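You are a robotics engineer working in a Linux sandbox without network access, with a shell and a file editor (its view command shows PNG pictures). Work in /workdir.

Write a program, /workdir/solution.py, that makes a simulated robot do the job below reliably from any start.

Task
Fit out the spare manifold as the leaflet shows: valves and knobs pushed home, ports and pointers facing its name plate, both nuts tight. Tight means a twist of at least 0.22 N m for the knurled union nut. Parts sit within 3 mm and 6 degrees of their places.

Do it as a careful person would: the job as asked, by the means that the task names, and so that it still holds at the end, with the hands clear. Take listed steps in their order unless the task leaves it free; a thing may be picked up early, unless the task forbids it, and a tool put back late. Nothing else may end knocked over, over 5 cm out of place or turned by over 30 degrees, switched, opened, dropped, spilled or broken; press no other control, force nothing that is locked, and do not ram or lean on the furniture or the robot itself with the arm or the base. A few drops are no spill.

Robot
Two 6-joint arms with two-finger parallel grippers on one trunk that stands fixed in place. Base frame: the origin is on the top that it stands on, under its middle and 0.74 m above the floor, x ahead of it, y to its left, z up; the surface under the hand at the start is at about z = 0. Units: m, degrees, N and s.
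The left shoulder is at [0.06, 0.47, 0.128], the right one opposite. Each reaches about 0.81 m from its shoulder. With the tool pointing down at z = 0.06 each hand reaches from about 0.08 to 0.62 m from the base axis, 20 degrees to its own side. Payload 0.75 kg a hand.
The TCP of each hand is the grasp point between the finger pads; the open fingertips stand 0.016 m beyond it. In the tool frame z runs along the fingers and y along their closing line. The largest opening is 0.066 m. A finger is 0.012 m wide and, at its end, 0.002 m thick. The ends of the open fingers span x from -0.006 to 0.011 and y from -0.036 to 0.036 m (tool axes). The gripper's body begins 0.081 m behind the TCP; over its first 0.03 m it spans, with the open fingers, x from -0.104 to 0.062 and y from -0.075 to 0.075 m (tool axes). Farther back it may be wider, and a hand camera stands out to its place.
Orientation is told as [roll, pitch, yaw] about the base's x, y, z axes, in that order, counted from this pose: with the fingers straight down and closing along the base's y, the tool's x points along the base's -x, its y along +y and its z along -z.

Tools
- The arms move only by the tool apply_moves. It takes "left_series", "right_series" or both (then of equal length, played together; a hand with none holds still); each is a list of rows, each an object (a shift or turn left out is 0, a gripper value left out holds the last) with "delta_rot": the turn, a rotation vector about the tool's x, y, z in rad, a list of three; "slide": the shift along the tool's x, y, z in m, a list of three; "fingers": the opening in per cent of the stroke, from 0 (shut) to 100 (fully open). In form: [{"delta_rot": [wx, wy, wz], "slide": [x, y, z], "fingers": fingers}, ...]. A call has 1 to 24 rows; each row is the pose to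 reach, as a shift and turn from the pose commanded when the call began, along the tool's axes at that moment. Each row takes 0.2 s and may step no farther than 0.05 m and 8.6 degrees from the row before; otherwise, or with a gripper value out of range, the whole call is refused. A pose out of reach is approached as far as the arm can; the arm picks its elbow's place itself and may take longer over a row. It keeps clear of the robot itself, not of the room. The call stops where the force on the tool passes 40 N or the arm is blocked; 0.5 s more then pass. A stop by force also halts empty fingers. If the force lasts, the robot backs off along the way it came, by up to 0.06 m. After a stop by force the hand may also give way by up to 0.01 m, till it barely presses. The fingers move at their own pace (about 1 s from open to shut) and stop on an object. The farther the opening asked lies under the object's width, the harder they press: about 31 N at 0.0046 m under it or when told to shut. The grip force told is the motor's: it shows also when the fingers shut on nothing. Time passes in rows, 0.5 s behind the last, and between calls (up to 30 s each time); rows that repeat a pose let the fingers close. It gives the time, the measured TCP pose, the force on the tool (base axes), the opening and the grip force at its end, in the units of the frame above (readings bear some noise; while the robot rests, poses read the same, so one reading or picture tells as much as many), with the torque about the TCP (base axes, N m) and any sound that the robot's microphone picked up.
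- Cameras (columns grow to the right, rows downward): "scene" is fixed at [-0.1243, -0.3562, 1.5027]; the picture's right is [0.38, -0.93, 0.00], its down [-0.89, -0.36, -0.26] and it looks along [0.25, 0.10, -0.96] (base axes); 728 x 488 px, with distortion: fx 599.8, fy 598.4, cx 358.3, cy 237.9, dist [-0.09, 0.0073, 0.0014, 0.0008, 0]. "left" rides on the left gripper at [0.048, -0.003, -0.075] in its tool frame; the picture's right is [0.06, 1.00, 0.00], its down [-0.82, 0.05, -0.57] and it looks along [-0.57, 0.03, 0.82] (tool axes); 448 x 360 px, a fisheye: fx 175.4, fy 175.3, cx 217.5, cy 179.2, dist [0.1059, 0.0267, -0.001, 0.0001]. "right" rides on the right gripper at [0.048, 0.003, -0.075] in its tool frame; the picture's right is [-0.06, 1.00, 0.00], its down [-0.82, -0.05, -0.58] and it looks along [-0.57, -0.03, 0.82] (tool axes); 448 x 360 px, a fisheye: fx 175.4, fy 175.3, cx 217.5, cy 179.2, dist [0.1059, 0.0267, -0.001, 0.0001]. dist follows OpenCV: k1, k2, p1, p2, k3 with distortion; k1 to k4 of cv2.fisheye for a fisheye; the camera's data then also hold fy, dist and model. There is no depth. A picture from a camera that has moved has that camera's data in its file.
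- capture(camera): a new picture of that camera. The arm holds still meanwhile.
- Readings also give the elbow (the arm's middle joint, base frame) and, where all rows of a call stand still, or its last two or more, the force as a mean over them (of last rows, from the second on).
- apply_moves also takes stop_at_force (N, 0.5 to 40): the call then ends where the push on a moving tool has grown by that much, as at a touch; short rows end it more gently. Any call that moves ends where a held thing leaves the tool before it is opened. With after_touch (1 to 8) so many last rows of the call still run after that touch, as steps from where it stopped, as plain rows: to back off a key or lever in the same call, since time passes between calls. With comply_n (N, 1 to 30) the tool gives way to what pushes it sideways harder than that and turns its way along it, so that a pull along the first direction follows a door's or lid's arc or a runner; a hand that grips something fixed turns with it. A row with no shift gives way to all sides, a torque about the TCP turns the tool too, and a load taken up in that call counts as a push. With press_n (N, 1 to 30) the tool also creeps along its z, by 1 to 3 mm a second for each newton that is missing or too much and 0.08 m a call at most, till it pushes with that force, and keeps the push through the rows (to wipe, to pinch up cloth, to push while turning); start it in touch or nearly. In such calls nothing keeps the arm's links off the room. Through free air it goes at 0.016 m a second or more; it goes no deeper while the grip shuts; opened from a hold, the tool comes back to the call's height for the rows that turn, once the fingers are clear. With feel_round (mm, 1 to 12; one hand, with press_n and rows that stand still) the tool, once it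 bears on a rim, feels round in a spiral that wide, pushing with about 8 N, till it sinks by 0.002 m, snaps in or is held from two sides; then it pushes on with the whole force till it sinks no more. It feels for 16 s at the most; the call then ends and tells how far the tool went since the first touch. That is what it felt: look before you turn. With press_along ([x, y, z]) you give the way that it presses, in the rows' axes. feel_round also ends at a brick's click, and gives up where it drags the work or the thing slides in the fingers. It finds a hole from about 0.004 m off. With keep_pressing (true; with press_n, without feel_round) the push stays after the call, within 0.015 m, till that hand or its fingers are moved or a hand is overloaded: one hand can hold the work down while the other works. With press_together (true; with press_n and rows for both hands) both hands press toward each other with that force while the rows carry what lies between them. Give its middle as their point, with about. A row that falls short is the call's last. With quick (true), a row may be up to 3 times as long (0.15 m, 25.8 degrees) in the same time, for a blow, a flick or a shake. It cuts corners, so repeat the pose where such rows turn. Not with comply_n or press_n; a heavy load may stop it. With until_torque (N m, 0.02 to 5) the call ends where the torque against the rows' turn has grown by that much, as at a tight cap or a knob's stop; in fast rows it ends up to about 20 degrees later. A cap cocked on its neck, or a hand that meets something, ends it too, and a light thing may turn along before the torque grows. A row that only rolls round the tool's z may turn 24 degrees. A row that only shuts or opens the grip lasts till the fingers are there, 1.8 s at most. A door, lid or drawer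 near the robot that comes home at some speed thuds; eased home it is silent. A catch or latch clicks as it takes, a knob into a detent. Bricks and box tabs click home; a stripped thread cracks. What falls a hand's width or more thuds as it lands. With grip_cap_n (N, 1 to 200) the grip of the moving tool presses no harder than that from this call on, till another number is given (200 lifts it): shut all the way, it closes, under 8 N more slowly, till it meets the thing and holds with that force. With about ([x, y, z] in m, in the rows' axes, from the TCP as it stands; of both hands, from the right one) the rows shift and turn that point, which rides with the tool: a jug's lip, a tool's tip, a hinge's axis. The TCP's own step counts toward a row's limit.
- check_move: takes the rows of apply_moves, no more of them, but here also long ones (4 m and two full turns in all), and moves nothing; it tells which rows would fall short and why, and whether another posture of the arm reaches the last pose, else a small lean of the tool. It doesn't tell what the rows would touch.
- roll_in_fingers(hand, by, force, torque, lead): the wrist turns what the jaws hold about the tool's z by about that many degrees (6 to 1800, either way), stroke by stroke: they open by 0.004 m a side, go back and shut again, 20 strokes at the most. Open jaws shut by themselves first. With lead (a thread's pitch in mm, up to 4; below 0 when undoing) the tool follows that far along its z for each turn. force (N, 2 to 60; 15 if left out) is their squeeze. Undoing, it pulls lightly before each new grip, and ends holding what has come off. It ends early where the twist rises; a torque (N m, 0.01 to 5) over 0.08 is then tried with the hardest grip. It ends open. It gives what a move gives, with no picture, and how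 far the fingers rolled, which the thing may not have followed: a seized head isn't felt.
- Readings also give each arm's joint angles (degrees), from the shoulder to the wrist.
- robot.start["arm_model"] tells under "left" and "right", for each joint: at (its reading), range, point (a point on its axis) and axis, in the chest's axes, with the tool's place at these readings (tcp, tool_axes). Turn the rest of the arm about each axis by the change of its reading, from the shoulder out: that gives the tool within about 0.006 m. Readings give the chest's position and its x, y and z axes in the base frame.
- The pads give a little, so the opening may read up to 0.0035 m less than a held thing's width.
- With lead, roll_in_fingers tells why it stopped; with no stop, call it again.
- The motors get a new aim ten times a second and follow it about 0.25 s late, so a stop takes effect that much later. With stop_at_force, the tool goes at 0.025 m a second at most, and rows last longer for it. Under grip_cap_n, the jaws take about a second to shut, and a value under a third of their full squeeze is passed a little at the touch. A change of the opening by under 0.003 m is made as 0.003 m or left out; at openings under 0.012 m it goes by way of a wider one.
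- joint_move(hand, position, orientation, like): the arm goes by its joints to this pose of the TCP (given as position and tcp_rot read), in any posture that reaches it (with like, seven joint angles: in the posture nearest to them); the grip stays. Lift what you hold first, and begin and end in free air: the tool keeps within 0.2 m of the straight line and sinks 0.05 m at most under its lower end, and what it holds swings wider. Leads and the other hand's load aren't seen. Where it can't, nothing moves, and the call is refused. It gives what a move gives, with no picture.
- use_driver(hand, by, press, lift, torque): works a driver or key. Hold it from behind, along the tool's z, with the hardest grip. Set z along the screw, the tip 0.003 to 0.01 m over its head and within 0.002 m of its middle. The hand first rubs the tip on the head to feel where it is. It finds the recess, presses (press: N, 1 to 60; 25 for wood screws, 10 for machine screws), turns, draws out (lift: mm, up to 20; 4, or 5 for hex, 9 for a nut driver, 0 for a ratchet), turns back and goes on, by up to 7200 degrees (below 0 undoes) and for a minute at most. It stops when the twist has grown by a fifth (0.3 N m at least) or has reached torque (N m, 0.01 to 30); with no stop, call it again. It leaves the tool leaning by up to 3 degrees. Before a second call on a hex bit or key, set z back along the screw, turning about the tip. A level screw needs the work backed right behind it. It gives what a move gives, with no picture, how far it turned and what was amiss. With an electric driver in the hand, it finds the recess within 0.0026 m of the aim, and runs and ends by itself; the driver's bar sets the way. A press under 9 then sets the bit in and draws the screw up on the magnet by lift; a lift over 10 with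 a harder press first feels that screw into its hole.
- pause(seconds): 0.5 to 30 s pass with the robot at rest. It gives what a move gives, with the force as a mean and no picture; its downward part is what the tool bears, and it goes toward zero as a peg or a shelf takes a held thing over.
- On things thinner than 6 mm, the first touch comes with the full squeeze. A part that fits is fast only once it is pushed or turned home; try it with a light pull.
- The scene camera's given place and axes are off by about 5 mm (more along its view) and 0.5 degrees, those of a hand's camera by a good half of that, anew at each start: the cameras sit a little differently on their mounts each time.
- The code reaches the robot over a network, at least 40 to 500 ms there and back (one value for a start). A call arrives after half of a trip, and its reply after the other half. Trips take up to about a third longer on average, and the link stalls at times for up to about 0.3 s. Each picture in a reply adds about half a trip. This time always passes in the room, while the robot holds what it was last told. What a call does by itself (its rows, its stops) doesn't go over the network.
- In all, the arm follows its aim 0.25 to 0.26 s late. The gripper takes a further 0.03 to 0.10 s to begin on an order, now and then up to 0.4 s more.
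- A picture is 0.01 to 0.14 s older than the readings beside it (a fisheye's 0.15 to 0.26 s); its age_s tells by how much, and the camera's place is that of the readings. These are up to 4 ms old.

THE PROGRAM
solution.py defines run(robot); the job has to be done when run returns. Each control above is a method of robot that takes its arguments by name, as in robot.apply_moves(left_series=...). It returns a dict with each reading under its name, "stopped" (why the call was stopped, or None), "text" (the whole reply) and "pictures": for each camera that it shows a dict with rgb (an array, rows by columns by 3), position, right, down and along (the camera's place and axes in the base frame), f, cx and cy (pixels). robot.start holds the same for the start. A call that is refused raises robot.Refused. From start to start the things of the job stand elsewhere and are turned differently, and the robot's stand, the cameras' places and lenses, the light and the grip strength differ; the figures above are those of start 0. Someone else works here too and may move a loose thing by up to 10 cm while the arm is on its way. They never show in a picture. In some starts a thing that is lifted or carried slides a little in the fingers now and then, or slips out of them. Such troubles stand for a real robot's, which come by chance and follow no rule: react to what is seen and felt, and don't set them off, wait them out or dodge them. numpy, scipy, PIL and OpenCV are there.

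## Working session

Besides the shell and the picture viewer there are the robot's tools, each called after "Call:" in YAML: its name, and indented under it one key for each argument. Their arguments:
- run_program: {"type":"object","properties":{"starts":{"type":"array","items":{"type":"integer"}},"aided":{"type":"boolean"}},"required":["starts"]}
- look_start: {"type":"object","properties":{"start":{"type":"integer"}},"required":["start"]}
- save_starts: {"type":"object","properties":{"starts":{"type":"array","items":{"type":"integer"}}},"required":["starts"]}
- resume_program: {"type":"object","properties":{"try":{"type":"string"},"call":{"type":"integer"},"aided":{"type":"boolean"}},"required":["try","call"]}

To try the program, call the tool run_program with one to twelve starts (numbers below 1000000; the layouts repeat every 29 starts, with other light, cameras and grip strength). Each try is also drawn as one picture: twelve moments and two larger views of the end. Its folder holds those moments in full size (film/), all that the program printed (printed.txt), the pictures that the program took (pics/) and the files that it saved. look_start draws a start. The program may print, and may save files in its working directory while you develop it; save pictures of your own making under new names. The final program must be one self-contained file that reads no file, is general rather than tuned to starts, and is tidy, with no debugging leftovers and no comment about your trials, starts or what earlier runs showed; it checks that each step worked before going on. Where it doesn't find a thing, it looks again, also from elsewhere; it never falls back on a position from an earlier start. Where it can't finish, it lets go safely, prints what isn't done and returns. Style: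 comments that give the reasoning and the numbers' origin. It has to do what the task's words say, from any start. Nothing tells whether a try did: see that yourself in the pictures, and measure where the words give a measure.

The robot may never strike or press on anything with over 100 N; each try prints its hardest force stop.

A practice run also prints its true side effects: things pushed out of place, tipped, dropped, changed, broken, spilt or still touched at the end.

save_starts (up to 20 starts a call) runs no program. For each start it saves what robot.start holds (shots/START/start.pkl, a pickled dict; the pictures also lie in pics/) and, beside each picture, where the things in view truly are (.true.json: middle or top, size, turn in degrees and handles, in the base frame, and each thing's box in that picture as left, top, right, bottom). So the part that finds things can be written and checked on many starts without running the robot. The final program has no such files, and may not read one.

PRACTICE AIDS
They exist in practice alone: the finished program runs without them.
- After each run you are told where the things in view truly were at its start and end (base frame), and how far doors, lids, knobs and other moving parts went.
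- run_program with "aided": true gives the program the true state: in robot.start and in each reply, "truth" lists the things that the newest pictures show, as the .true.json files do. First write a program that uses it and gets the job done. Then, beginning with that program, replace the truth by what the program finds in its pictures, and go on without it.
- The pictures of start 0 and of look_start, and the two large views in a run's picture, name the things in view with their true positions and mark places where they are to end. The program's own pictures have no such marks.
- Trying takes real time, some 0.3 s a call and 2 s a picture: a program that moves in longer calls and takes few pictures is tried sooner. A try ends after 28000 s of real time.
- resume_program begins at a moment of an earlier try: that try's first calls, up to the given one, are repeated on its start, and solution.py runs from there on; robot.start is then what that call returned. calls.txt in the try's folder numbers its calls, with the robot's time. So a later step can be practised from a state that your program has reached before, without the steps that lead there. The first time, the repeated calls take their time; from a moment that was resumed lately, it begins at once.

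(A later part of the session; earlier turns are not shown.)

Call:
run_program:
  starts: [207,208,209,210,211,212,213]

```text
start 207: the program ran to its end; ended at 1545 s after 865 calls; force stops 0; side effects: none; picture: runs/032_start207/film.png
truly, at the start (base frame, m): centring ring middle [0.383, 0.153, 0.006], turned -52.0 degrees; hose nipple middle [0.579, 0.261, 0.02], turned 98.0 degrees; centring ring middle [0.298, 0.269, 0.012], turned 50.0 degrees; blanking plug middle [0.06, 0.203, 0.02], turned -105.0 degrees; manifold y valve middle [0.207, -0.353, 0.018], turned 169.0 degrees; cream stem knob middle [0.362, 0.397, 0.012], turned 30.0 degrees; manifold y valve middle [0.346, -0.275, 0.021], turned -102.0 degrees; cream stem knob middle [0.366, -0.024, 0.012], turned -94.0 degrees; manifold y valve middle [0.294, -0.464, 0.015], turned 154.0 degrees; cream stem knob middle [0.443, 0.051, 0.012], turned -41.0 degrees; manifold y valve middle [0.205, -0.105, 0.016], turned 174.0 degrees; cream stem knob middle [0.177, 0.146, 0.012], turned -53.0 degrees; knurled union nut middle [0.23, 0.001, 0.017], turned -28.0 degrees; knurled union nut middle [0.449, 0.154, 0.013], turned 41.0 degrees; fittings board middle [0.335, 0.27, 0.015], turned -90.0 degrees; new cartridge middle [0.275, 0.4, 0.028], turned -90.0 degrees
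truly, at the end (base frame, m): hose nipple middle [0.28, 0.143, 0.114], turned -60.0 degrees; blanking plug middle [0.28, -0.182, 0.114], turned 163.0 degrees; manifold y valve middle [0.261, -0.052, 0.105], turned -90.0 degrees; cream stem knob middle [0.274, 0.076, 0.143], turned -90.0 degrees; manifold y valve middle [0.261, -0.116, 0.105], turned -90.0 degrees; cream stem knob middle [0.273, -0.115, 0.143], turned -91.0 degrees; manifold y valve middle [0.261, 0.076, 0.105], turned -90.0 degrees; cream stem knob middle [0.274, -0.052, 0.143], turned -89.0 degrees; manifold y valve middle [0.261, 0.012, 0.105], turned -90.0 degrees; cream stem knob middle [0.274, 0.012, 0.143], turned -89.0 degrees; knurled union nut middle [0.28, -0.182, 0.092], turned -177.0 degrees; knurled union nut middle [0.28, 0.142, 0.092], turned 11.0 degrees; black thumb nut middle [0.285, 0.506, 0.124], turned -90.0 degrees; red clamp bar middle [0.285, 0.55, 0.109], turned -90.0 degrees; black thumb nut middle [0.285, 0.594, 0.124], turned -90.0 degrees; clear trap hood middle [0.285, 0.55, 0.068], turned -90.0 degrees
blanking plug: a plug was not where it had been seen
valve 2: the valve sits in the fingers so that it cannot be set down there
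The manifold is fitted out.

start 208: the program ran to its end; ended at 1327 s after 817 calls; force stops 0; side effects: none; picture: runs/032_start208/film.png
truly, at the start (base frame, m): centring ring middle [0.346, 0.263, 0.006], turned 149.0 degrees; hose nipple middle [0.462, 0.29, 0.02], turned -161.0 degrees; centring ring middle [0.169, -0.012, 0.006], turned 169.0 degrees; blanking plug middle [0.42, -0.006, 0.02], turned 177.0 degrees; manifold y valve middle [0.368, -0.212, 0.015], turned -100.0 degrees; cream stem knob middle [0.178, 0.11, 0.012], turned -22.0 degrees; manifold y valve middle [0.462, -0.28, 0.015], turned 164.0 degrees; cream stem knob middle [0.349, -0.1, 0.012], turned -27.0 degrees; manifold y valve middle [0.41, -0.404, 0.019], turned 146.0 degrees; cream stem knob middle [0.485, 0.174, 0.012], turned 135.0 degrees; manifold y valve middle [0.201, -0.261, 0.016], turned 161.0 degrees; cream stem knob middle [0.229, 0.064, 0.016], turned -172.0 degrees; knurled union nut middle [0.335, -0.021, 0.016], turned 118.0 degrees; knurled union nut middle [0.169, -0.069, 0.013], turned 110.0 degrees; fittings board middle [0.335, 0.17, 0.015], turned -90.0 degrees; new cartridge middle [0.275, 0.3, 0.028], turned -90.0 degrees
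truly, at the end (base frame, m): hose nipple middle [0.28, 0.042, 0.114], turned 122.0 degrees; blanking plug middle [0.28, -0.282, 0.114], turned 161.0 degrees; manifold y valve middle [0.261, -0.152, 0.105], turned -91.0 degrees; cream stem knob middle [0.274, -0.024, 0.143], turned -89.0 degrees; manifold y valve middle [0.261, -0.023, 0.105], turned -92.0 degrees; cream stem knob middle [0.274, -0.215, 0.143], turned -90.0 degrees; manifold y valve middle [0.261, -0.087, 0.105], turned -92.0 degrees; cream stem knob middle [0.274, -0.151, 0.143], turned -90.0 degrees; manifold y valve middle [0.261, -0.215, 0.105], turned -91.0 degrees; cream stem knob middle [0.274, -0.088, 0.143], turned -90.0 degrees; knurled union nut middle [0.28, 0.042, 0.092], turned 14.0 degrees; knurled union nut middle [0.28, -0.282, 0.092], turned 22.0 degrees; black thumb nut middle [0.285, 0.494, 0.124], turned -90.0 degrees; black thumb nut middle [0.285, 0.406, 0.124], turned -90.0 degrees; red clamp bar middle [0.285, 0.45, 0.109], turned -90.0 degrees; clear trap hood middle [0.285, 0.45, 0.068], turned -90.0 degrees
The manifold is fitted out.

start 209: the program ran to its end; ended at 1387 s after 872 calls; force stops 0; side effects: none; picture: runs/032_start209/film.png
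truly, at the start (base frame, m): centring ring middle [0.347, 0.364, 0.006], turned -158.0 degrees; hose nipple middle [0.467, 0.038, 0.02], turned -85.0 degrees; centring ring middle [0.388, 0.033, 0.006], turned -145.0 degrees; blanking plug middle [0.209, 0.154, 0.01], turned -100.0 degrees; manifold y valve middle [0.329, -0.276, 0.018], turned 74.0 degrees; cream stem knob middle [0.447, 0.156, 0.012], turned 46.0 degrees; manifold y valve middle [0.175, -0.17, 0.015], turned -39.0 degrees; cream stem knob middle [0.173, 0.3, 0.012], turned -41.0 degrees; manifold y valve middle [0.141, -0.037, 0.015], turned 83.0 degrees; cream stem knob middle [0.376, -0.091, 0.012], turned -174.0 degrees; manifold y valve middle [0.11, -0.34, 0.015], turned -145.0 degrees; cream stem knob middle [0.215, 0.046, 0.012], turned 1.0 degrees; knurled union nut middle [0.06, 0.156, 0.013], turned -127.0 degrees; knurled union nut middle [0.265, 0.326, 0.019], turned -3.0 degrees; black thumb nut middle [0.285, 0.506, 0.124], turned -90.0 degrees; fittings board middle [0.335, 0.27, 0.015], turned -90.0 degrees
truly, at the end (base frame, m): hose nipple middle [0.28, 0.142, 0.114], turned -71.0 degrees; blanking plug middle [0.28, -0.182, 0.114], turned 85.0 degrees; manifold y valve middle [0.261, -0.052, 0.105], turned -90.0 degrees; cream stem knob middle [0.274, -0.116, 0.143], turned -92.0 degrees; manifold y valve middle [0.261, 0.012, 0.105], turned -90.0 degrees; cream stem knob middle [0.274, 0.077, 0.143], turned -91.0 degrees; manifold y valve middle [0.261, 0.076, 0.105], turned -89.0 degrees; cream stem knob middle [0.274, 0.013, 0.143], turned -91.0 degrees; manifold y valve middle [0.261, -0.116, 0.105], turned -90.0 degrees; cream stem knob middle [0.274, -0.052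, 0.143], turned -90.0 degrees; knurled union nut middle [0.28, -0.182, 0.092], turned -6.0 degrees; knurled union nut middle [0.28, 0.142, 0.092], turned 25.0 degrees; black thumb nut middle [0.285, 0.506, 0.124], turned -90.0 degrees; red clamp bar middle [0.285, 0.55, 0.109], turned -90.0 degrees; black thumb nut middle [0.285, 0.594, 0.124], turned -90.0 degrees; clear trap hood middle [0.285, 0.55, 0.068], turned -90.0 degrees
knob 4: the knob 4 did not go home
The manifold is fitted out.

start 210: the program ran to its end; ended at 1524 s after 946 calls; force stops 0; side effects: none; picture: runs/032_start210/film.png
truly, at the start (base frame, m): centring ring middle [0.369, -0.038, 0.006], turned -166.0 degrees; hose nipple middle [0.156, 0.053, 0.02], turned -61.0 degrees; centring ring middle [0.152, 0.291, 0.006], turned -79.0 degrees; blanking plug middle [0.103, 0.074, 0.02], turned 51.0 degrees; manifold y valve middle [0.112, -0.046, 0.015], turned -97.0 degrees; cream stem knob middle [0.427, 0.37, 0.012], turned 11.0 degrees; manifold y valve middle [0.366, -0.434, 0.021], turned -118.0 degrees; cream stem knob middle [0.367, -0.09, 0.012], turned 43.0 degrees; manifold y valve middle [0.424, -0.26, 0.02], turned 53.0 degrees; cream stem knob middle [0.444, -0.051, 0.012], turned -90.0 degrees; manifold y valve middle [0.127, -0.186, 0.015], turned 0.0 degrees; cream stem knob middle [0.456, 0.192, 0.012], turned -143.0 degrees; knurled union nut middle [0.608, 0.245, 0.013], turned -24.0 degrees; knurled union nut middle [0.457, 0.084, 0.013], turned -159.0 degrees; valve board middle [0.386, -0.363, 0.011], turned -72.0 degrees; fittings board middle [0.339, 0.282, 0.015], turned -90.0 degrees
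truly, at the end (base frame, m): hose nipple middle [0.279, 0.143, 0.114], turned -2.0 degrees; blanking plug middle [0.28, -0.181, 0.114], turned -2.0 degrees; manifold y valve middle [0.261, -0.116, 0.105], turned -90.0 degrees; cream stem knob middle [0.274, 0.076, 0.143], turned -88.0 degrees; manifold y valve middle [0.261, 0.012, 0.105], turned -90.0 degrees; cream stem knob middle [0.273, 0.011, 0.143], turned -89.0 degrees; manifold y valve middle [0.261, 0.076, 0.105], turned -91.0 degrees; cream stem knob middle [0.274, -0.052, 0.143], turned -91.0 degrees; manifold y valve middle [0.261, -0.052, 0.105], turned -90.0 degrees; cream stem knob middle [0.274, -0.116, 0.143], turned -90.0 degrees; knurled union nut middle [0.28, 0.142, 0.092], turned 139.0 degrees; knurled union nut middle [0.28, -0.182, 0.092], turned 83.0 degrees; black thumb nut middle [0.285, 0.506, 0.124], turned -90.0 degrees; red clamp bar middle [0.285, 0.55, 0.109], turned -90.0 degrees; black thumb nut middle [0.285, 0.594, 0.124], turned -90.0 degrees; clear trap hood middle [0.285, 0.55, 0.068], turned -90.0 degrees
right centring ring: a ring was not where it had been seen
The manifold is fitted out.

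start 211: the program ran to its end; ended at 1299 s after 783 calls; force stops 0; side effects: none; picture: runs/032_start211/film.png
truly, at the start (base frame, m): centring ring middle [0.189, 0.142, 0.006], turned 134.0 degrees; hose nipple middle [0.072, 0.13, 0.02], turned 103.0 degrees; centring ring middle [0.183, -0.028, 0.006], turned 154.0 degrees; blanking plug middle [0.359, 0.039, 0.01], turned 59.0 degrees; manifold y valve middle [0.19, -0.286, 0.019], turned 146.0 degrees; cream stem knob middle [0.549, 0.271, 0.012], turned -176.0 degrees; manifold y valve middle [0.124, -0.16, 0.015], turned -19.0 degrees; cream stem knob middle [0.439, 0.411, 0.012], turned 142.0 degrees; manifold y valve middle [0.436, 0.004, 0.015], turned 8.0 degrees; cream stem knob middle [0.12, 0.239, 0.012], turned 142.0 degrees; manifold y valve middle [0.446, -0.136, 0.015], turned 86.0 degrees; cream stem knob middle [0.432, 0.286, 0.028], turned -105.0 degrees; knurled union nut middle [0.473, 0.132, 0.013], turned 35.0 degrees; knurled union nut middle [0.392, 0.143, 0.013], turned 27.0 degrees; black thumb nut middle [0.285, 0.506, 0.124], turned -90.0 degrees; leaflet middle [0.619, -0.02, 0.133], turned -90.0 degrees
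truly, at the end (base frame, m): hose nipple middle [0.28, 0.142, 0.114], turned -167.0 degrees; blanking plug middle [0.28, -0.182, 0.114], turned 44.0 degrees; manifold y valve middle [0.261, 0.076, 0.105], turned -89.0 degrees; cream stem knob middle [0.274, -0.116, 0.143], turned -91.0 degrees; manifold y valve middle [0.261, -0.116, 0.105], turned -90.0 degrees; cream stem knob middle [0.274, 0.012, 0.143], turned -89.0 degrees; manifold y valve middle [0.261, 0.012, 0.105], turned -90.0 degrees; cream stem knob middle [0.274, -0.053, 0.143], turned -90.0 degrees; manifold y valve middle [0.261, -0.052, 0.105], turned -90.0 degrees; cream stem knob middle [0.274, 0.077, 0.143], turned -91.0 degrees; knurled union nut middle [0.28, -0.182, 0.092], turned -97.0 degrees; knurled union nut middle [0.28, 0.142, 0.092], turned -93.0 degrees; black thumb nut middle [0.285, 0.506, 0.124], turned -90.0 degrees; red clamp bar middle [0.285, 0.55, 0.109], turned -90.0 degrees; black thumb nut middle [0.285, 0.594, 0.124], turned -90.0 degrees; clear trap hood middle [0.285, 0.55, 0.068], turned -90.0 degrees
The manifold is fitted out.

start 212: the program ran to its end; ended at 1547 s after 859 calls; force stops 0; side effects: none; picture: runs/032_start212/film.png
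truly, at the start (base frame, m): centring ring middle [0.437, 0.365, 0.006], turned -17.0 degrees; hose nipple middle [0.196, 0.243, 0.023], turned 82.0 degrees; centring ring middle [0.423, 0.023, 0.006], turned -76.0 degrees; blanking plug middle [0.198, 0.01, 0.02], turned 110.0 degrees; manifold y valve middle [0.106, -0.061, 0.015], turned 118.0 degrees; cream stem knob middle [0.075, 0.214, 0.012], turned -55.0 degrees; manifold y valve middle [0.108, -0.255, 0.015], turned -113.0 degrees; cream stem knob middle [0.488, 0.288, 0.02], turned 41.0 degrees; manifold y valve middle [0.416, -0.09, 0.015], turned 154.0 degrees; cream stem knob middle [0.108, 0.32, 0.012], turned -5.0 degrees; manifold y valve middle [0.32, -0.458, 0.019], turned -114.0 degrees; cream stem knob middle [0.08, 0.065, 0.013], turned 68.0 degrees; knurled union nut middle [0.443, 0.155, 0.013], turned 89.0 degrees; knurled union nut middle [0.336, 0.001, 0.016], turned -62.0 degrees; fittings board middle [0.335, 0.27, 0.015], turned -90.0 degrees; black thumb nut middle [0.285, 0.506, 0.124], turned -90.0 degrees
truly, at the end (base frame, m): hose nipple middle [0.279, 0.142, 0.114], turned -142.0 degrees; blanking plug middle [0.28, -0.182, 0.114], turned -11.0 degrees; manifold y valve middle [0.261, 0.076, 0.105], turned -90.0 degrees; cream stem knob middle [0.273, 0.013, 0.143], turned -89.0 degrees; manifold y valve middle [0.261, -0.116, 0.105], turned -90.0 degrees; cream stem knob middle [0.274, -0.052, 0.143], turned -90.0 degrees; manifold y valve middle [0.261, 0.012, 0.105], turned -90.0 degrees; cream stem knob middle [0.273, 0.077, 0.143], turned -90.0 degrees; manifold y valve middle [0.261, -0.052, 0.105], turned -91.0 degrees; cream stem knob middle [0.274, -0.116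, 0.143], turned -92.0 degrees; knurled union nut middle [0.28, 0.142, 0.092], turned -90.0 degrees; knurled union nut middle [0.28, -0.182, 0.092], turned -29.0 degrees; black thumb nut middle [0.285, 0.506, 0.124], turned -90.0 degrees; red clamp bar middle [0.285, 0.55, 0.109], turned -90.0 degrees; black thumb nut middle [0.285, 0.594, 0.124], turned -90.0 degrees; clear trap hood middle [0.285, 0.55, 0.068], turned -90.0 degrees
hose nipple: a nipple was not where it had been seen
valve 2: the valve sits in the fingers so that it cannot be set down there
knob 4: the fingers met something
The manifold is fitted out.

start 213: the program ran to its end; ended at 1501 s after 818 calls; force stops 0; side effects: none; picture: runs/032_start213/film.png
truly, at the start (base frame, m): centring ring middle [0.108, 0.197, 0.006], turned -89.0 degrees; hose nipple middle [0.385, -0.002, 0.02], turned 96.0 degrees; centring ring middle [0.374, -0.06, 0.006], turned 146.0 degrees; blanking plug middle [0.429, 0.06, 0.02], turned 113.0 degrees; manifold y valve middle [0.152, -0.341, 0.015], turned 147.0 degrees; cream stem knob middle [0.101, 0.244, 0.012], turned -74.0 degrees; manifold y valve middle [0.466, -0.213, 0.015], turned 102.0 degrees; cream stem knob middle [0.357, 0.077, 0.012], turned 12.0 degrees; manifold y valve middle [0.45, -0.316, 0.021], turned -99.0 degrees; cream stem knob middle [0.257, 0.309, 0.018], turned 49.0 degrees; manifold y valve middle [0.356, -0.256, 0.019], turned 84.0 degrees; cream stem knob middle [0.406, 0.423, 0.012], turned -54.0 degrees; knurled union nut middle [0.437, 0.138, 0.013], turned -131.0 degrees; knurled union nut middle [0.235, 0.211, 0.018], turned 85.0 degrees; fittings board middle [0.343, 0.268, 0.015],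 turned -96.0 degrees; new cartridge middle [0.275, 0.4, 0.028], turned -90.0 degrees
truly, at the end (base frame, m): hose nipple middle [0.28, 0.142, 0.114], turned 105.0 degrees; blanking plug middle [0.28, -0.182, 0.114], turned 93.0 degrees; manifold y valve middle [0.261, -0.116, 0.105], turned -89.0 degrees; cream stem knob middle [0.274, -0.117, 0.143], turned -89.0 degrees; manifold y valve middle [0.261, -0.052, 0.105], turned -90.0 degrees; cream stem knob middle [0.274, -0.052, 0.143], turned -90.0 degrees; manifold y valve middle [0.261, 0.076, 0.105], turned -90.0 degrees; cream stem knob middle [0.274, 0.012, 0.143], turned -91.0 degrees; manifold y valve middle [0.261, 0.013, 0.105], turned -92.0 degrees; cream stem knob middle [0.273, 0.077, 0.143], turned -91.0 degrees; knurled union nut middle [0.28, -0.182, 0.092], turned -84.0 degrees; knurled union nut middle [0.28, 0.142, 0.092], turned 101.0 degrees; black thumb nut middle [0.285, 0.506, 0.124], turned -90.0 degrees; red clamp bar middle [0.285, 0.55, 0.109], turned -90.0 degrees; black thumb nut middle [0.285, 0.594, 0.124], turned -90.0 degrees; clear trap hood middle [0.285, 0.55, 0.068], turned -90.0 degrees
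The manifold is fitted out.
```

Call:
run_program:
  starts: [214,215,216,217,218,219,220]

```text
start 214: the program ran to its end; ended at 1819 s after 830 calls; force stops 0; side effects: none; picture: runs/033_start214/film.png
truly, at the start (base frame, m): centring ring middle [0.519, 0.268, 0.006], turned -136.0 degrees; hose nipple middle [0.412, 0.101, 0.02], turned -23.0 degrees; centring ring middle [0.386, 0.049, 0.006], turned -30.0 degrees; blanking plug middle [0.171, 0.325, 0.02], turned -1.0 degrees; manifold y valve middle [0.174, -0.346, 0.019], turned -166.0 degrees; cream stem knob middle [0.466, 0.006, 0.012], turned -18.0 degrees; manifold y valve middle [0.175, -0.134, 0.015], turned 113.0 degrees; cream stem knob middle [0.386, -0.064, 0.012], turned 64.0 degrees; manifold y valve middle [0.426, -0.218, 0.015], turned -106.0 degrees; cream stem knob middle [0.468, 0.083, 0.012], turned 162.0 degrees; manifold y valve middle [0.211, -0.222, 0.017], turned -129.0 degrees; cream stem knob middle [0.199, -0.026, 0.013], turned -87.0 degrees; knurled union nut middle [0.439, 0.174, 0.013], turned -9.0 degrees; knurled union nut middle [0.428, 0.409, 0.013], turned -125.0 degrees; black thumb nut middle [0.285, 0.506, 0.124], turned -90.0 degrees; fittings board middle [0.335, 0.27, 0.015], turned -90.0 degrees
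truly, at the end (base frame, m): hose nipple middle [0.28, 0.142, 0.114], turned 66.0 degrees; blanking plug middle [0.28, -0.181, 0.114], turned -122.0 degrees; manifold y valve middle [0.261, -0.116, 0.105], turned -91.0 degrees; cream stem knob middle [0.274, -0.052, 0.143], turned -90.0 degrees; manifold y valve middle [0.261, 0.012, 0.105], turned -90.0 degrees; cream stem knob middle [0.274, 0.075, 0.143], turned -89.0 degrees; manifold y valve middle [0.261, -0.052, 0.105], turned -90.0 degrees; cream stem knob middle [0.274, -0.116, 0.143], turned -90.0 degrees; manifold y valve middle [0.261, 0.076, 0.105], turned -91.0 degrees; cream stem knob middle [0.274, 0.013, 0.143], turned -90.0 degrees; knurled union nut middle [0.28, -0.182, 0.092], turned 168.0 degrees; knurled union nut middle [0.28, 0.142, 0.092], turned 117.0 degrees; black thumb nut middle [0.285, 0.506, 0.124], turned -90.0 degrees; red clamp bar middle [0.285, 0.55, 0.109], turned -90.0 degrees; black thumb nut middle [0.285, 0.594, 0.124], turned -90.0 degrees; clear trap hood middle [0.285, 0.55, 0.068], turned -90.0 degrees
left centring ring: the left centring ring does not sit right
The manifold is fitted out.

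start 215: the program ran to its end; ended at 1454 s after 818 calls; force stops 0; side effects: none; picture: runs/033_start215/film.png
truly, at the start (base frame, m): centring ring middle [0.227, -0.041, 0.007], turned 99.0 degrees; hose nipple middle [0.127, 0.098, 0.02], turned -21.0 degrees; centring ring middle [0.416, -0.016, 0.006], turned 11.0 degrees; blanking plug middle [0.171, -0.234, 0.02], turned 59.0 degrees; manifold y valve middle [0.406, -0.107, 0.015], turned 142.0 degrees; cream stem knob middle [0.484, 0.287, 0.012], turned -11.0 degrees; manifold y valve middle [0.402, -0.256, 0.015], turned -67.0 degrees; cream stem knob middle [0.131, -0.001, 0.012], turned 7.0 degrees; manifold y valve middle [0.424, -0.571, 0.015], turned -6.0 degrees; cream stem knob middle [0.337, 0.253, 0.012], turned -114.0 degrees; manifold y valve middle [0.318, -0.399, 0.021], turned 66.0 degrees; cream stem knob middle [0.457, 0.059, 0.013], turned 168.0 degrees; knurled union nut middle [0.136, 0.272, 0.013], turned -23.0 degrees; knurled union nut middle [0.158, -0.081, 0.013], turned 176.0 degrees; fittings board middle [0.335, 0.17, 0.015], turned -90.0 degrees; new cartridge middle [0.275, 0.3, 0.028], turned -90.0 degrees
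truly, at the end (base frame, m): hose nipple middle [0.28, 0.042, 0.114], turned -37.0 degrees; blanking plug middle [0.28, -0.283, 0.114], turned 87.0 degrees; manifold y valve middle [0.261, -0.024, 0.105], turned -90.0 degrees; cream stem knob middle [0.273, -0.024, 0.143], turned -89.0 degrees; manifold y valve middle [0.261, -0.216, 0.105], turned -90.0 degrees; cream stem knob middle [0.274, -0.088, 0.143], turned -90.0 degrees; manifold y valve middle [0.261, -0.152, 0.105], turned -90.0 degrees; cream stem knob middle [0.274, -0.216, 0.143], turned -90.0 degrees; manifold y valve middle [0.261, -0.088, 0.105], turned -89.0 degrees; cream stem knob middle [0.274, -0.152, 0.143], turned -89.0 degrees; knurled union nut middle [0.28, 0.042, 0.092], turned 68.0 degrees; knurled union nut middle [0.28, -0.282, 0.092], turned 88.0 degrees; black thumb nut middle [0.285, 0.494, 0.124], turned -90.0 degrees; black thumb nut middle [0.285, 0.406, 0.124], turned -90.0 degrees; red clamp bar middle [0.285, 0.45, 0.109], turned -90.0 degrees; clear trap hood middle [0.285, 0.45, 0.068], turned -90.0 degrees
knob 2: the knob 2 did not go home
The manifold is fitted out.

start 216: the program ran to its end; ended at 1401 s after 857 calls; force stops 0; side effects: none; picture: runs/033_start216/film.png
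truly, at the start (base frame, m): centring ring middle [0.158, 0.078, 0.006], turned 174.0 degrees; hose nipple middle [0.425, 0.408, 0.02], turned -39.0 degrees; centring ring middle [0.108, 0.073, 0.006], turned -133.0 degrees; blanking plug middle [0.286, 0.337, 0.023], turned 25.0 degrees; manifold y valve middle [0.453, -0.198, 0.015], turned 160.0 degrees; cream stem knob middle [0.37, 0.393, 0.012], turned 37.0 degrees; manifold y valve middle [0.267, -0.469, 0.016], turned -126.0 degrees; cream stem knob middle [0.383, -0.083, 0.012], turned 88.0 degrees; manifold y valve middle [0.141, -0.037, 0.015], turned 82.0 degrees; cream stem knob middle [0.398, 0.004, 0.012], turned -64.0 degrees; manifold y valve middle [0.156, -0.172, 0.015], turned -85.0 degrees; cream stem knob middle [0.098, 0.172, 0.013], turned -17.0 degrees; knurled union nut middle [0.434, 0.088, 0.013], turned 41.0 degrees; knurled union nut middle [0.434, 0.156, 0.013], turned -175.0 degrees; fittings board middle [0.331, 0.263, 0.015], turned -87.0 degrees; valve board middle [0.293, -0.355, 0.011], turned -94.0 degrees
truly, at the end (base frame, m): hose nipple middle [0.28, 0.143, 0.114], turned -10.0 degrees; blanking plug middle [0.28, -0.182, 0.114], turned -151.0 degrees; manifold y valve middle [0.261, -0.116, 0.105], turned -90.0 degrees; cream stem knob middle [0.274, 0.077, 0.143], turned -90.0 degrees; manifold y valve middle [0.261, -0.052, 0.105], turned -91.0 degrees; cream stem knob middle [0.274, 0.013, 0.143], turned -91.0 degrees; manifold y valve middle [0.261, 0.012, 0.105], turned -90.0 degrees; cream stem knob middle [0.274, -0.052, 0.143], turned -91.0 degrees; manifold y valve middle [0.261, 0.076, 0.105], turned -90.0 degrees; cream stem knob middle [0.273, -0.116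, 0.143], turned -90.0 degrees; knurled union nut middle [0.28, -0.182, 0.092], turned 16.0 degrees; knurled union nut middle [0.28, 0.142, 0.092], turned 171.0 degrees; black thumb nut middle [0.285, 0.506, 0.124], turned -90.0 degrees; red clamp bar middle [0.285, 0.55, 0.109], turned -90.0 degrees; black thumb nut middle [0.285, 0.594, 0.124], turned -90.0 degrees; clear trap hood middle [0.285, 0.55, 0.068], turned -90.0 degrees
hose nipple: a nipple was not where it had been seen
The manifold is fitted out.

start 217: the program ran to its end; ended at 1626 s after 971 calls; force stops 0; side effects: none; picture: runs/033_start217/film.png
truly, at the start (base frame, m): centring ring middle [0.122, -0.013, 0.006], turned 89.0 degrees; hose nipple middle [0.401, 0.359, 0.02], turned -14.0 degrees; centring ring middle [0.426, -0.042, 0.006], turned -134.0 degrees; blanking plug middle [0.453, 0.116, 0.02], turned -44.0 degrees; manifold y valve middle [0.392, -0.11, 0.015], turned 92.0 degrees; cream stem knob middle [0.374, 0.17, 0.012], turned 151.0 degrees; manifold y valve middle [0.403, -0.449, 0.016], turned -80.0 degrees; cream stem knob middle [0.33, 0.042, 0.018], turned -89.0 degrees; manifold y valve middle [0.054, -0.19, 0.015], turned -55.0 degrees; cream stem knob middle [0.119, 0.1, 0.012], turned -147.0 degrees; manifold y valve middle [0.418, -0.221, 0.016], turned 28.0 degrees; cream stem knob middle [0.417, 0.052, 0.012], turned 106.0 degrees; knurled union nut middle [0.089, 0.241, 0.013], turned 179.0 degrees; knurled union nut middle [0.153, -0.094, 0.013], turned 30.0 degrees; fittings board middle [0.335, 0.27, 0.015], turned -90.0 degrees; valve board middle [0.335, -0.335, 0.011], turned -90.0 degrees
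truly, at the end (base frame, m): hose nipple middle [0.279, 0.142, 0.114], turned 90.0 degrees; blanking plug middle [0.281, -0.183, 0.114], turned -166.0 degrees; manifold y valve middle [0.261, 0.076, 0.105], turned -90.0 degrees; cream stem knob middle [0.273, 0.076, 0.143], turned -90.0 degrees; manifold y valve middle [0.261, -0.052, 0.105], turned -90.0 degrees; cream stem knob middle [0.274, -0.116, 0.143], turned -90.0 degrees; manifold y valve middle [0.261, 0.011, 0.105], turned -89.0 degrees; cream stem knob middle [0.274, 0.011, 0.143], turned -90.0 degrees; manifold y valve middle [0.261, -0.116, 0.105], turned -89.0 degrees; cream stem knob middle [0.274, -0.051, 0.143], turned -88.0 degrees; knurled union nut middle [0.28, 0.142, 0.092], turned 119.0 degrees; knurled union nut middle [0.28, -0.182, 0.092], turned -117.0 degrees; black thumb nut middle [0.285, 0.506, 0.124], turned -90.0 degrees; red clamp bar middle [0.285, 0.55, 0.109], turned -90.0 degrees; black thumb nut middle [0.285, 0.594, 0.124], turned -90.0 degrees; clear trap hood middle [0.285, 0.55, 0.068], turned -90.0 degrees
blanking plug: the fingers met something
knob 3: the knob sits in the fingers so that it cannot be set down there
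The manifold is fitted out.

start 218: the program ran to its end; ended at 1604 s after 941 calls; force stops 0; side effects: none; picture: runs/033_start218/film.png
truly, at the start (base frame, m): centring ring middle [0.165, -0.094, 0.006], turned 167.0 degrees; hose nipple middle [0.497, 0.25, 0.01], turned -95.0 degrees; centring ring middle [0.379, 0.009, 0.006], turned 165.0 degrees; blanking plug middle [0.105, 0.234, 0.02], turned -88.0 degrees; manifold y valve middle [0.358, -0.088, 0.016], turned -3.0 degrees; cream stem knob middle [0.16, 0.086, 0.012], turned -52.0 degrees; manifold y valve middle [0.426, -0.143, 0.015], turned 138.0 degrees; cream stem knob middle [0.552, 0.229, 0.012], turned 99.0 degrees; manifold y valve middle [0.043, -0.329, 0.015], turned -100.0 degrees; cream stem knob middle [0.584, 0.291, 0.012], turned 87.0 degrees; manifold y valve middle [0.415, -0.463, 0.015], turned 32.0 degrees; cream stem knob middle [0.23, 0.091, 0.018], turned 115.0 degrees; knurled union nut middle [0.453, 0.172, 0.013], turned -92.0 degrees; knurled union nut middle [0.258, 0.202, 0.017], turned -53.0 degrees; fittings board middle [0.335, 0.27, 0.015], turned -90.0 degrees; new cartridge middle [0.275, 0.4, 0.028], turned -90.0 degrees
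truly, at the end (base frame, m): hose nipple middle [0.281, 0.142, 0.114], turned -160.0 degrees; blanking plug middle [0.28, -0.181, 0.114], turned 31.0 degrees; manifold y valve middle [0.261, -0.052, 0.105], turned -90.0 degrees; cream stem knob middle [0.274, 0.012, 0.143], turned -90.0 degrees; manifold y valve middle [0.261, 0.012, 0.105], turned -89.0 degrees; cream stem knob middle [0.274, -0.052, 0.143], turned -91.0 degrees; manifold y valve middle [0.261, -0.116, 0.105], turned -89.0 degrees; cream stem knob middle [0.274, -0.116, 0.143], turned -90.0 degrees; manifold y valve middle [0.261, 0.076, 0.105], turned -91.0 degrees; cream stem knob middle [0.274, 0.076, 0.143], turned -89.0 degrees; knurled union nut middle [0.28, 0.142, 0.092], turned 138.0 degrees; knurled union nut middle [0.28, -0.182, 0.092], turned -81.0 degrees; black thumb nut middle [0.285, 0.506, 0.124], turned -90.0 degrees; red clamp bar middle [0.285, 0.55, 0.109], turned -90.0 degrees; black thumb nut middle [0.285, 0.594, 0.124], turned -90.0 degrees; clear trap hood middle [0.285, 0.55, 0.068], turned -90.0 degrees
hose nipple: no hand can take the nipple and set it down
hose nipple: no hand can take the nipple and set it down
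hose nipple: no hand can take the nipple and set it down
The manifold is fitted out.

start 219: the program ran to its end; ended at 1574 s after 958 calls; force stops 0; side effects: none; picture: runs/033_start219/film.png
truly, at the start (base frame, m): centring ring middle [0.48, 0.04, 0.006], turned -114.0 degrees; hose nipple middle [0.476, 0.368, 0.02], turned -130.0 degrees; centring ring middle [0.393, 0.362, 0.006], turned 85.0 degrees; blanking plug middle [0.158, 0.197, 0.02], turned -105.0 degrees; manifold y valve middle [0.087, -0.286, 0.015], turned 161.0 degrees; cream stem knob middle [0.183, 0.033, 0.012], turned 105.0 degrees; manifold y valve middle [0.417, -0.144, 0.015], turned -4.0 degrees; cream stem knob middle [0.489, 0.143, 0.012], turned -48.0 degrees; manifold y valve middle [0.312, -0.473, 0.015], turned 105.0 degrees; cream stem knob middle [0.598, 0.253, 0.012], turned 24.0 degrees; manifold y valve middle [0.199, -0.125, 0.015], turned -65.0 degrees; cream stem knob middle [0.44, -0.047, 0.013], turned 119.0 degrees; knurled union nut middle [0.403, 0.151, 0.013], turned 132.0 degrees; knurled union nut middle [0.362, -0.011, 0.013], turned 146.0 degrees; fittings board middle [0.335, 0.27, 0.015], turned -90.0 degrees; new cartridge middle [0.275, 0.4, 0.028], turned -90.0 degrees
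truly, at the end (base frame, m): hose nipple middle [0.28, 0.142, 0.114], turned 25.0 degrees; blanking plug middle [0.28, -0.181, 0.114], turned 149.0 degrees; manifold y valve middle [0.261, -0.116, 0.105], turned -90.0 degrees; cream stem knob middle [0.274, 0.012, 0.143], turned -90.0 degrees; manifold y valve middle [0.261, 0.012, 0.105], turned -90.0 degrees; cream stem knob middle [0.274, 0.076, 0.143], turned -91.0 degrees; manifold y valve middle [0.261, -0.051, 0.105], turned -93.0 degrees; cream stem knob middle [0.274, -0.116, 0.143], turned -89.0 degrees; manifold y valve middle [0.261, 0.076, 0.105], turned -91.0 degrees; cream stem knob middle [0.273, -0.052, 0.143], turned -91.0 degrees; knurled union nut middle [0.28, 0.142, 0.092], turned 165.0 degrees; knurled union nut middle [0.28, -0.182, 0.092], turned 120.0 degrees; black thumb nut middle [0.285, 0.506, 0.124], turned -90.0 degrees; red clamp bar middle [0.285, 0.55, 0.109], turned -90.0 degrees; black thumb nut middle [0.285, 0.594, 0.124], turned -90.0 degrees; clear trap hood middle [0.285, 0.55, 0.068], turned -90.0 degrees
right union nut: a nut was not where it had been seen
The manifold is fitted out.

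start 220: the program ran to its end; ended at 1388 s after 800 calls; force stops 0; side effects: none; picture: runs/033_start220/film.png
truly, at the start (base frame, m): centring ring middle [0.446, -0.075, 0.006], turned -15.0 degrees; hose nipple middle [0.161, 0.076, 0.02], turned 40.0 degrees; centring ring middle [0.184, -0.095, 0.006], turned 122.0 degrees; blanking plug middle [0.155, 0.177, 0.02], turned -49.0 degrees; manifold y valve middle [0.359, -0.124, 0.016], turned -8.0 degrees; cream stem knob middle [0.361, 0.059, 0.013], turned -2.0 degrees; manifold y valve middle [0.422, -0.211, 0.015], turned 118.0 degrees; cream stem knob middle [0.406, 0.098, 0.012], turned 172.0 degrees; manifold y valve middle [0.276, -0.291, 0.016], turned 104.0 degrees; cream stem knob middle [0.373, 0.332, 0.012], turned 80.0 degrees; manifold y valve middle [0.426, -0.342, 0.02], turned -14.0 degrees; cream stem knob middle [0.482, 0.066, 0.012], turned -105.0 degrees; knurled union nut middle [0.117, -0.064, 0.013], turned -66.0 degrees; knurled union nut middle [0.148, 0.296, 0.013], turned 149.0 degrees; fittings board middle [0.335, 0.22, 0.015], turned -90.0 degrees; new cartridge middle [0.275, 0.35, 0.028], turned -90.0 degrees
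truly, at the end (base frame, m): hose nipple middle [0.28, 0.093, 0.114], turned 34.0 degrees; blanking plug middle [0.28, -0.231, 0.114], turned -82.0 degrees; manifold y valve middle [0.261, -0.101, 0.105], turned -92.0 degrees; cream stem knob middle [0.274, -0.037, 0.143], turned -90.0 degrees; manifold y valve middle [0.261, -0.037, 0.105], turned -90.0 degrees; cream stem knob middle [0.274, -0.101, 0.143], turned -89.0 degrees; manifold y valve middle [0.261, -0.166, 0.105], turned -90.0 degrees; cream stem knob middle [0.274, 0.026, 0.143], turned -90.0 degrees; manifold y valve middle [0.261, 0.027, 0.105], turned -91.0 degrees; cream stem knob middle [0.273, -0.166, 0.143], turned -91.0 degrees; knurled union nut middle [0.28, -0.232, 0.092], turned 84.0 degrees; knurled union nut middle [0.28, 0.092, 0.092], turned 13.0 degrees; black thumb nut middle [0.285, 0.456, 0.124], turned -90.0 degrees; black thumb nut middle [0.285, 0.544, 0.124], turned -90.0 degrees; red clamp bar middle [0.285, 0.5, 0.109], turned -90.0 degrees; clear trap hood middle [0.285, 0.5, 0.068], turned -90.0 degrees
The manifold is fitted out.
```

```bash
cd /workdir; head -c 1500 runs/032_start207/calls.txt; echo; grep -n -i -E "torque" runs/032_start207/calls.txt | head -8 | cut -c1-300; cat dev/calls.py | head -30
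```

```text
1 1.9 s joint_move
2 3.8 s joint_move
3 5.0 s pause
4 5.3 s capture
5 8.6 s apply_moves
6 10.3 s apply_moves
7 10.6 s capture
8 14.0 s apply_moves
9 14.2 s capture
10 17.0 s apply_moves
11 18.6 s apply_moves
12 18.8 s capture
13 23.6 s apply_moves
14 25.2 s apply_moves
15 25.4 s capture
16 29.8 s apply_moves
17 30.1 s capture
18 32.6 s apply_moves
19 33.7 s apply_moves
20 34.0 s capture
21 36.0 s apply_moves
22 36.3 s capture
23 38.4 s apply_moves
24 38.6 s capture
25 42.3 s apply_moves
26 42.6 s capture
27 44.6 s apply_moves
28 44.9 s capture
29 50.0 s apply_moves
30 50.9 s apply_moves
31 53.8 s apply_moves
32 54.0 s capture
33 56.7 s apply_moves
34 56.9 s capture
35 60.1 s apply_moves
36 60.4 s capture
37 65.5 s apply_moves
38 67.7 s apply_moves
39 67.9 s capture
40 70.9 s apply_moves
41 71.2 s capture
42 74.9 s apply_moves
43 75.1 s capture
44 78.1 s apply_moves
45 78.3 s capture
46 80.6 s apply_moves
47 80.8 s capture
48 83.0 s apply_moves
49 83.2 s capture
50 85.5 s apply_moves
51 85.8 s capture
52 90.4 s apply_moves
53 90.7 s capture
54 92.8 s apply_moves
55 93.0 s capture
56 127.5 s apply_moves
57 130.4 s apply_moves
58 130.6 s capture
59 136.3 s apply_moves
60 136.5 s capture
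61 137.8 s apply_moves
62 139.4 s apply_moves
63 140.5 s apply_moves
64 142.6 s apply_moves
65 142.9 s capture
66 146.1 s apply_moves
67 147.6 s apply_moves
68 147.8 s capture
69 149.2 s apply_moves
70 149.5 s capture
71 150.6 s apply_moves
72 151.8 s apply_moves
73 152.9 s apply_moves
74 154.8 s
"""calls.py RUN first last"""
from lib import *
L=load_log('/workdir/runs/'+sys.argv[1])
for i in range(int(sys.argv[2]),min(len(L),int(sys.argv[3])+1)):
    n,k,r=L[i]
    if n!='apply_moves': print(i,n,k if n!='capture' else ''); continue
    h='left' if 'left_series' in k else 'right'; rows=k[h+'_series']; np.set_printoptions(precision=1)
    print(i,h[0],len(rows),np.array(rows[-1]['slide'])*1e3,np.array(rows[-1]['delta_rot'])/DEG,rows[0].get('fingers','') and round(rows[0]['fingers']),{a:b for a,b in k.items() if 'series' not in a} or '','->',np.array(r[h+'_position'])*1e3,'F',np.array(r[h+'_contact_force']),'Tz',r[h+'_ft_torque'][2],'w',r[h+'_width'],r['stopped'] or '',r.get('heard') or '', np.array(r[h+'_joint angles'])[[0,1,3,4,5,6]] if len(sys.argv)>4 else '')
```

```bash
cd /workdir; cat src/i_*
```

```text
# ---------------------------------------------------------------------------------------------
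# Planning: which hand takes a part, by which grasp, and where it sets it down.
# ---------------------------------------------------------------------------------------------

BACK, LIFT = 0.055, 0.05                       # the hand comes and goes along its z; a part is lifted straight up
NARROW, WIDE = 8 * MM, 16 * MM                 # how much wider than the part the fingers open
# The round bands by which a part can be held, in mm: place along its axis (or another), width, how
# far the fingertips reach past that axis; and a cost for those that hold it less well.
BANDS = {'ring': [(0, 26, 3.5, 0), (0, 26, 2.5, 0.8)], 'nut': [(15, 40, 8, 0), (17, 40, 4, 1), (10, 40, 4, 1)],
         'plug': [(25, 13.9, 8, 0), (25, 13.9, 4.5, 0.6), (33, 13.9, 4.5, 1.2)],
         'nipple': [(25, 13.4, 8, 0), (25, 13.4, 4.5, 0.6), (32, 13, 4.5, 1.2)],
         'valve': [(14, 30, 8, 0), (7, 30, 7, 0.6), (14, 30, 3.5, 1), (70, 30, 7, 0.8), (44, 28, 7, 1.5, SIDE_PORT)],
         'knob': [(7, 28.8, 5.5, 0), (7, 28.8, 3.5, 1), (-12, 9.5, 4.5, 1.5)]}
GRASP = np.dtype([('pose', float, (4, 4)), ('band', float, (4, 4)), ('width', float), ('cost', float)])
TURNS = np.arange(-165, 181, 15) * DEG


def grasp_table(poses, width, band=np.eye(4), cost=0.0):
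    """Grasps as records: the tool's and the band's poses in the part's axes, the band's width, and the cost."""
    table = np.zeros(len(poses), GRASP)
    table['pose'], table['band'], table['width'], table['cost'] = poses, band, width, cost
    return table


@functools.cache
def grasps_of(kind):
    """The fingers close across a band, from any side and at any lean to its axis, wherever they clear the part itself."""
    side, lean = (a.ravel() for a in np.meshgrid(TURNS, TURNS))
    part, tables = [Thing(kind, SHAPES[kind], np.eye(4))], []
    for height, width, reach, cost, *axis in BANDS[kind]:
        band = (axis[0] if axis else np.eye(4)) @ shift(z=height * MM)
        poses = band @ yaw(side) @ pitch(np.pi + lean) @ shift(-PAD_X * MM, 0, (reach - TIP_Z) * MM)
        # A lean above 0 puts the camera on the side of the part's foot, where it sees less of the seat.
        table = grasp_table(poses, width * MM, band, cost + 0.3 * ramp(abs(lean), 0, np.pi / 2) * (1 + (lean > 0)))
        for wider, back, least in ((0, 0, -0.3), (NARROW, 0, 2), (NARROW, 12, 2), (NARROW, 24, 2)):
            hand = np.vstack([fingers_at(width * MM + wider), BODY])
            table = table[gaps(placed(table['pose'] @ shift(z=-back * MM), hand), part, bench=False).min(1) > least * MM]
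        tables.append(table)
    return np.concatenate(tables)


def hold_costs(arm, poses, grasps, things, lift=LIFT):
    """What it costs to hold a part at each of the poses (rows) by each of the grasps (columns); inf where it can't be."""
    tools = (poses[:, None] @ grasps['pose']).reshape(-1, 4, 4)
    widths = np.tile(grasps['width'], len(poses)) + NARROW
    cost = np.full(len(tools), np.inf)
    downward = np.flatnonzero(tools[:, 2, 2] < 0.05)
    for some in np.array_split(downward, len(downward) // 400 + 1):
        q = arm.solve(tools[some])
        some, q = some[joint_margin(q) > 0], q[joint_margin(q) > 0]
        some = some[arm.room_at(q, widths[some], things) > 0.3 * MM]
        # The way in along the tool's z, and the way up.
        way = np.concatenate([tools[some, None] @ shift(z=-BACK * np.array([0.07, 0.25, 0.6, 1])),
                              shift(z=lift * np.array([0.4, 1])) @ tools[some, None]], 1)
        q = arm.solve(way)
        spare = arm.room_at(q, widths[some, None], things).min(1)
        smooth = np.ptp(q, axis=1).max(1) < 40 * DEG
        total = strain(q).max(1) + 4 * ramp(spare, 9 * MM, 0) ** 2 + 0.6 * ramp(tools[some, 2, 2], -1, 0)
        total += 3 * ramp(arm.leeway(q[:, 0]), 15 * MM, 0)
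        cost[some] = np.where(smooth & (spare > 0.3 * MM), total, np.inf)
    return cost.reshape(len(poses), len(grasps))


def holds_of(room, part, things):
    """Each arm with the best grasps by which it can take the part, the taking added to their cost."""
    holds = []
    for arm in room.arms:
        grasps = grasps_of(part.kind).copy()
        grasps['cost'] += hold_costs(arm, part.pose[None], grasps, things)[0]
        for R in part.failed:
            alike = np.trace(R.T @ part.pose[:3, :3] @ grasps['pose'][:, :3, :3], axis1=1, axis2=2)
            grasps['cost'] += 2 * ramp(alike, 2, 2.9)                # from 60 down to 18 degrees apart
        grasps = grasps[np.argsort(grasps['cost'])[:150]]
        holds.append((arm, grasps[np.isfinite(grasps['cost'])]))
    return holds


def taking_cost(holds, rank=0):
    """The cost of the best grasp, or of the one that has so many better ones."""
    return np.sort(np.concatenate([np.full(rank + 1, np.inf), *(grasps['cost'] for _, grasps in holds)]))[rank]


class Goals:
    """Poses at which a part is to be let go, each with a cost. On a seat, it first touches
    higher up by entry, and has gone in far enough when it is no higher than by play."""

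    def __init__(self, poses, costs, entry=0.0, play=np.inf):
        self.poses, self.costs, self.entry, self.play = poses, costs, entry, play

    def rate(self, arm, grasps, things, higher=0.0):
        return hold_costs(arm, shift(z=higher) @ self.poses, grasps, things, self.entry + 0.018) + self.costs[:, None] + grasps['cost']


class Plan:
    def __init__(self, cost=np.inf, arm=None, grasp=None, goals=None):
        self.cost, self.arm, self.grasp, self.goals = cost, arm, grasp, goals


def cheapest(plans):
    return min(plans, key=lambda plan: plan.cost, default=Plan())


def direct_plan(room, holds, goals, things):
    """The best way to one of the goals; holds lists the arms, each with the grasps that it could have."""
    plans = []
    for arm, grasps in holds:
        costs = goals.rate(arm, grasps, things).min(0, initial=np.inf)
        if len(costs):
            plans.append(Plan(costs.min() + 0.3 * (arm is not room.working), arm, grasps[costs.argmin()], goals))
    return cheapest(plans)


def free_places(room, kind, things, count=300):
    """Random places on the bare bench where such a part could be put down; half of them lie where both hands reach."""
    ways = [(rest @ yaw(roll * is_round(kind)), cost) for rest, cost in RESTS[kind] if np.isfinite(cost) for roll in TURNS]
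    # As a last resort, a part that has slid is lowered from straight above, as far as it or the fingers allow.
    ways += [(shift(z=gap) @ grounded(arm.load.at(pitch(np.pi) @ arm.load.pose)), 30 + 300 * gap)
             for arm in room.arms if arm.load for gap in (0, 6 * MM, 16 * MM)] * len(TURNS)
    poses, costs = (np.array(column) for column in zip(*(ways[i] for i in room.random.integers(len(ways), size=4 * count))))
    # The bench ends 0.3 m in front of the manifold.
    x, y, turned = room.random.uniform((-0.2, -0.42, -np.pi), (0.2, 0.42, np.pi), (4 * count, 3)).T
    y[::2] = y[::2] / 3 + room.arms[0].base[1, 3]
    poses = shift(x, y) @ yaw(turned) @ poses
    outline = placed(poses, SHAPES[kind].skin[::3, :3]) * (1, 1, 0)
    spare = np.minimum(*(gaps(outline + z * EZ, things, bench=False).min(1) for z in (3 * MM, 30 * MM)))
    free = np.flatnonzero(spare > 10 * MM)[:count]
    return Goals(poses[free], costs[free] + ramp(spare[free], 20 * MM, 10 * MM))


def staging_plan(room, kind, holds, goals, things):
    """The best way to put a part down so that it can be taken on to the goals, by either hand and a new grasp."""
    places = free_places(room, kind, things)
    there = np.min([places.rate(arm, grasps, things).min(1, initial=np.inf) for arm, grasps in holds], 0)
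    shoulder = min((arm.shoulder[:3, 3] for arm in room.arms), key=lambda at: norm(at - goals.poses[0, :3, 3]))
    too_far = 20 * np.maximum(norm(places.poses[:, :3, 3] - shoulder) - 0.52, 0)
    best = np.argsort(there + too_far)[:min(np.isfinite(there).sum(), 40)]
    onward = [15 + too_far[best]]                # where no grasp leads on, it has at least come nearer
    for arm in room.arms:
        take = hold_costs(arm, places.poses[best], grasps_of(kind), things)
        used = np.flatnonzero(np.isfinite(take).any(0))
        onward.append((take[:, used] + goals.rate(arm, grasps_of(kind)[used], things).min(0)).min(1, initial=np.inf))
    # Each further grasp is one more chance of a slip.
    return direct_plan(room, holds, Goals(places.poses[best], places.costs[best] + np.min(onward, 0) + 2), things)


def plan_for(room, kind, holds, goals, things):
    plan = direct_plan(room, holds, goals, things)
    return plan if plan.cost < 6 else cheapest([plan, staging_plan(room, kind, holds, goals, things)])
```

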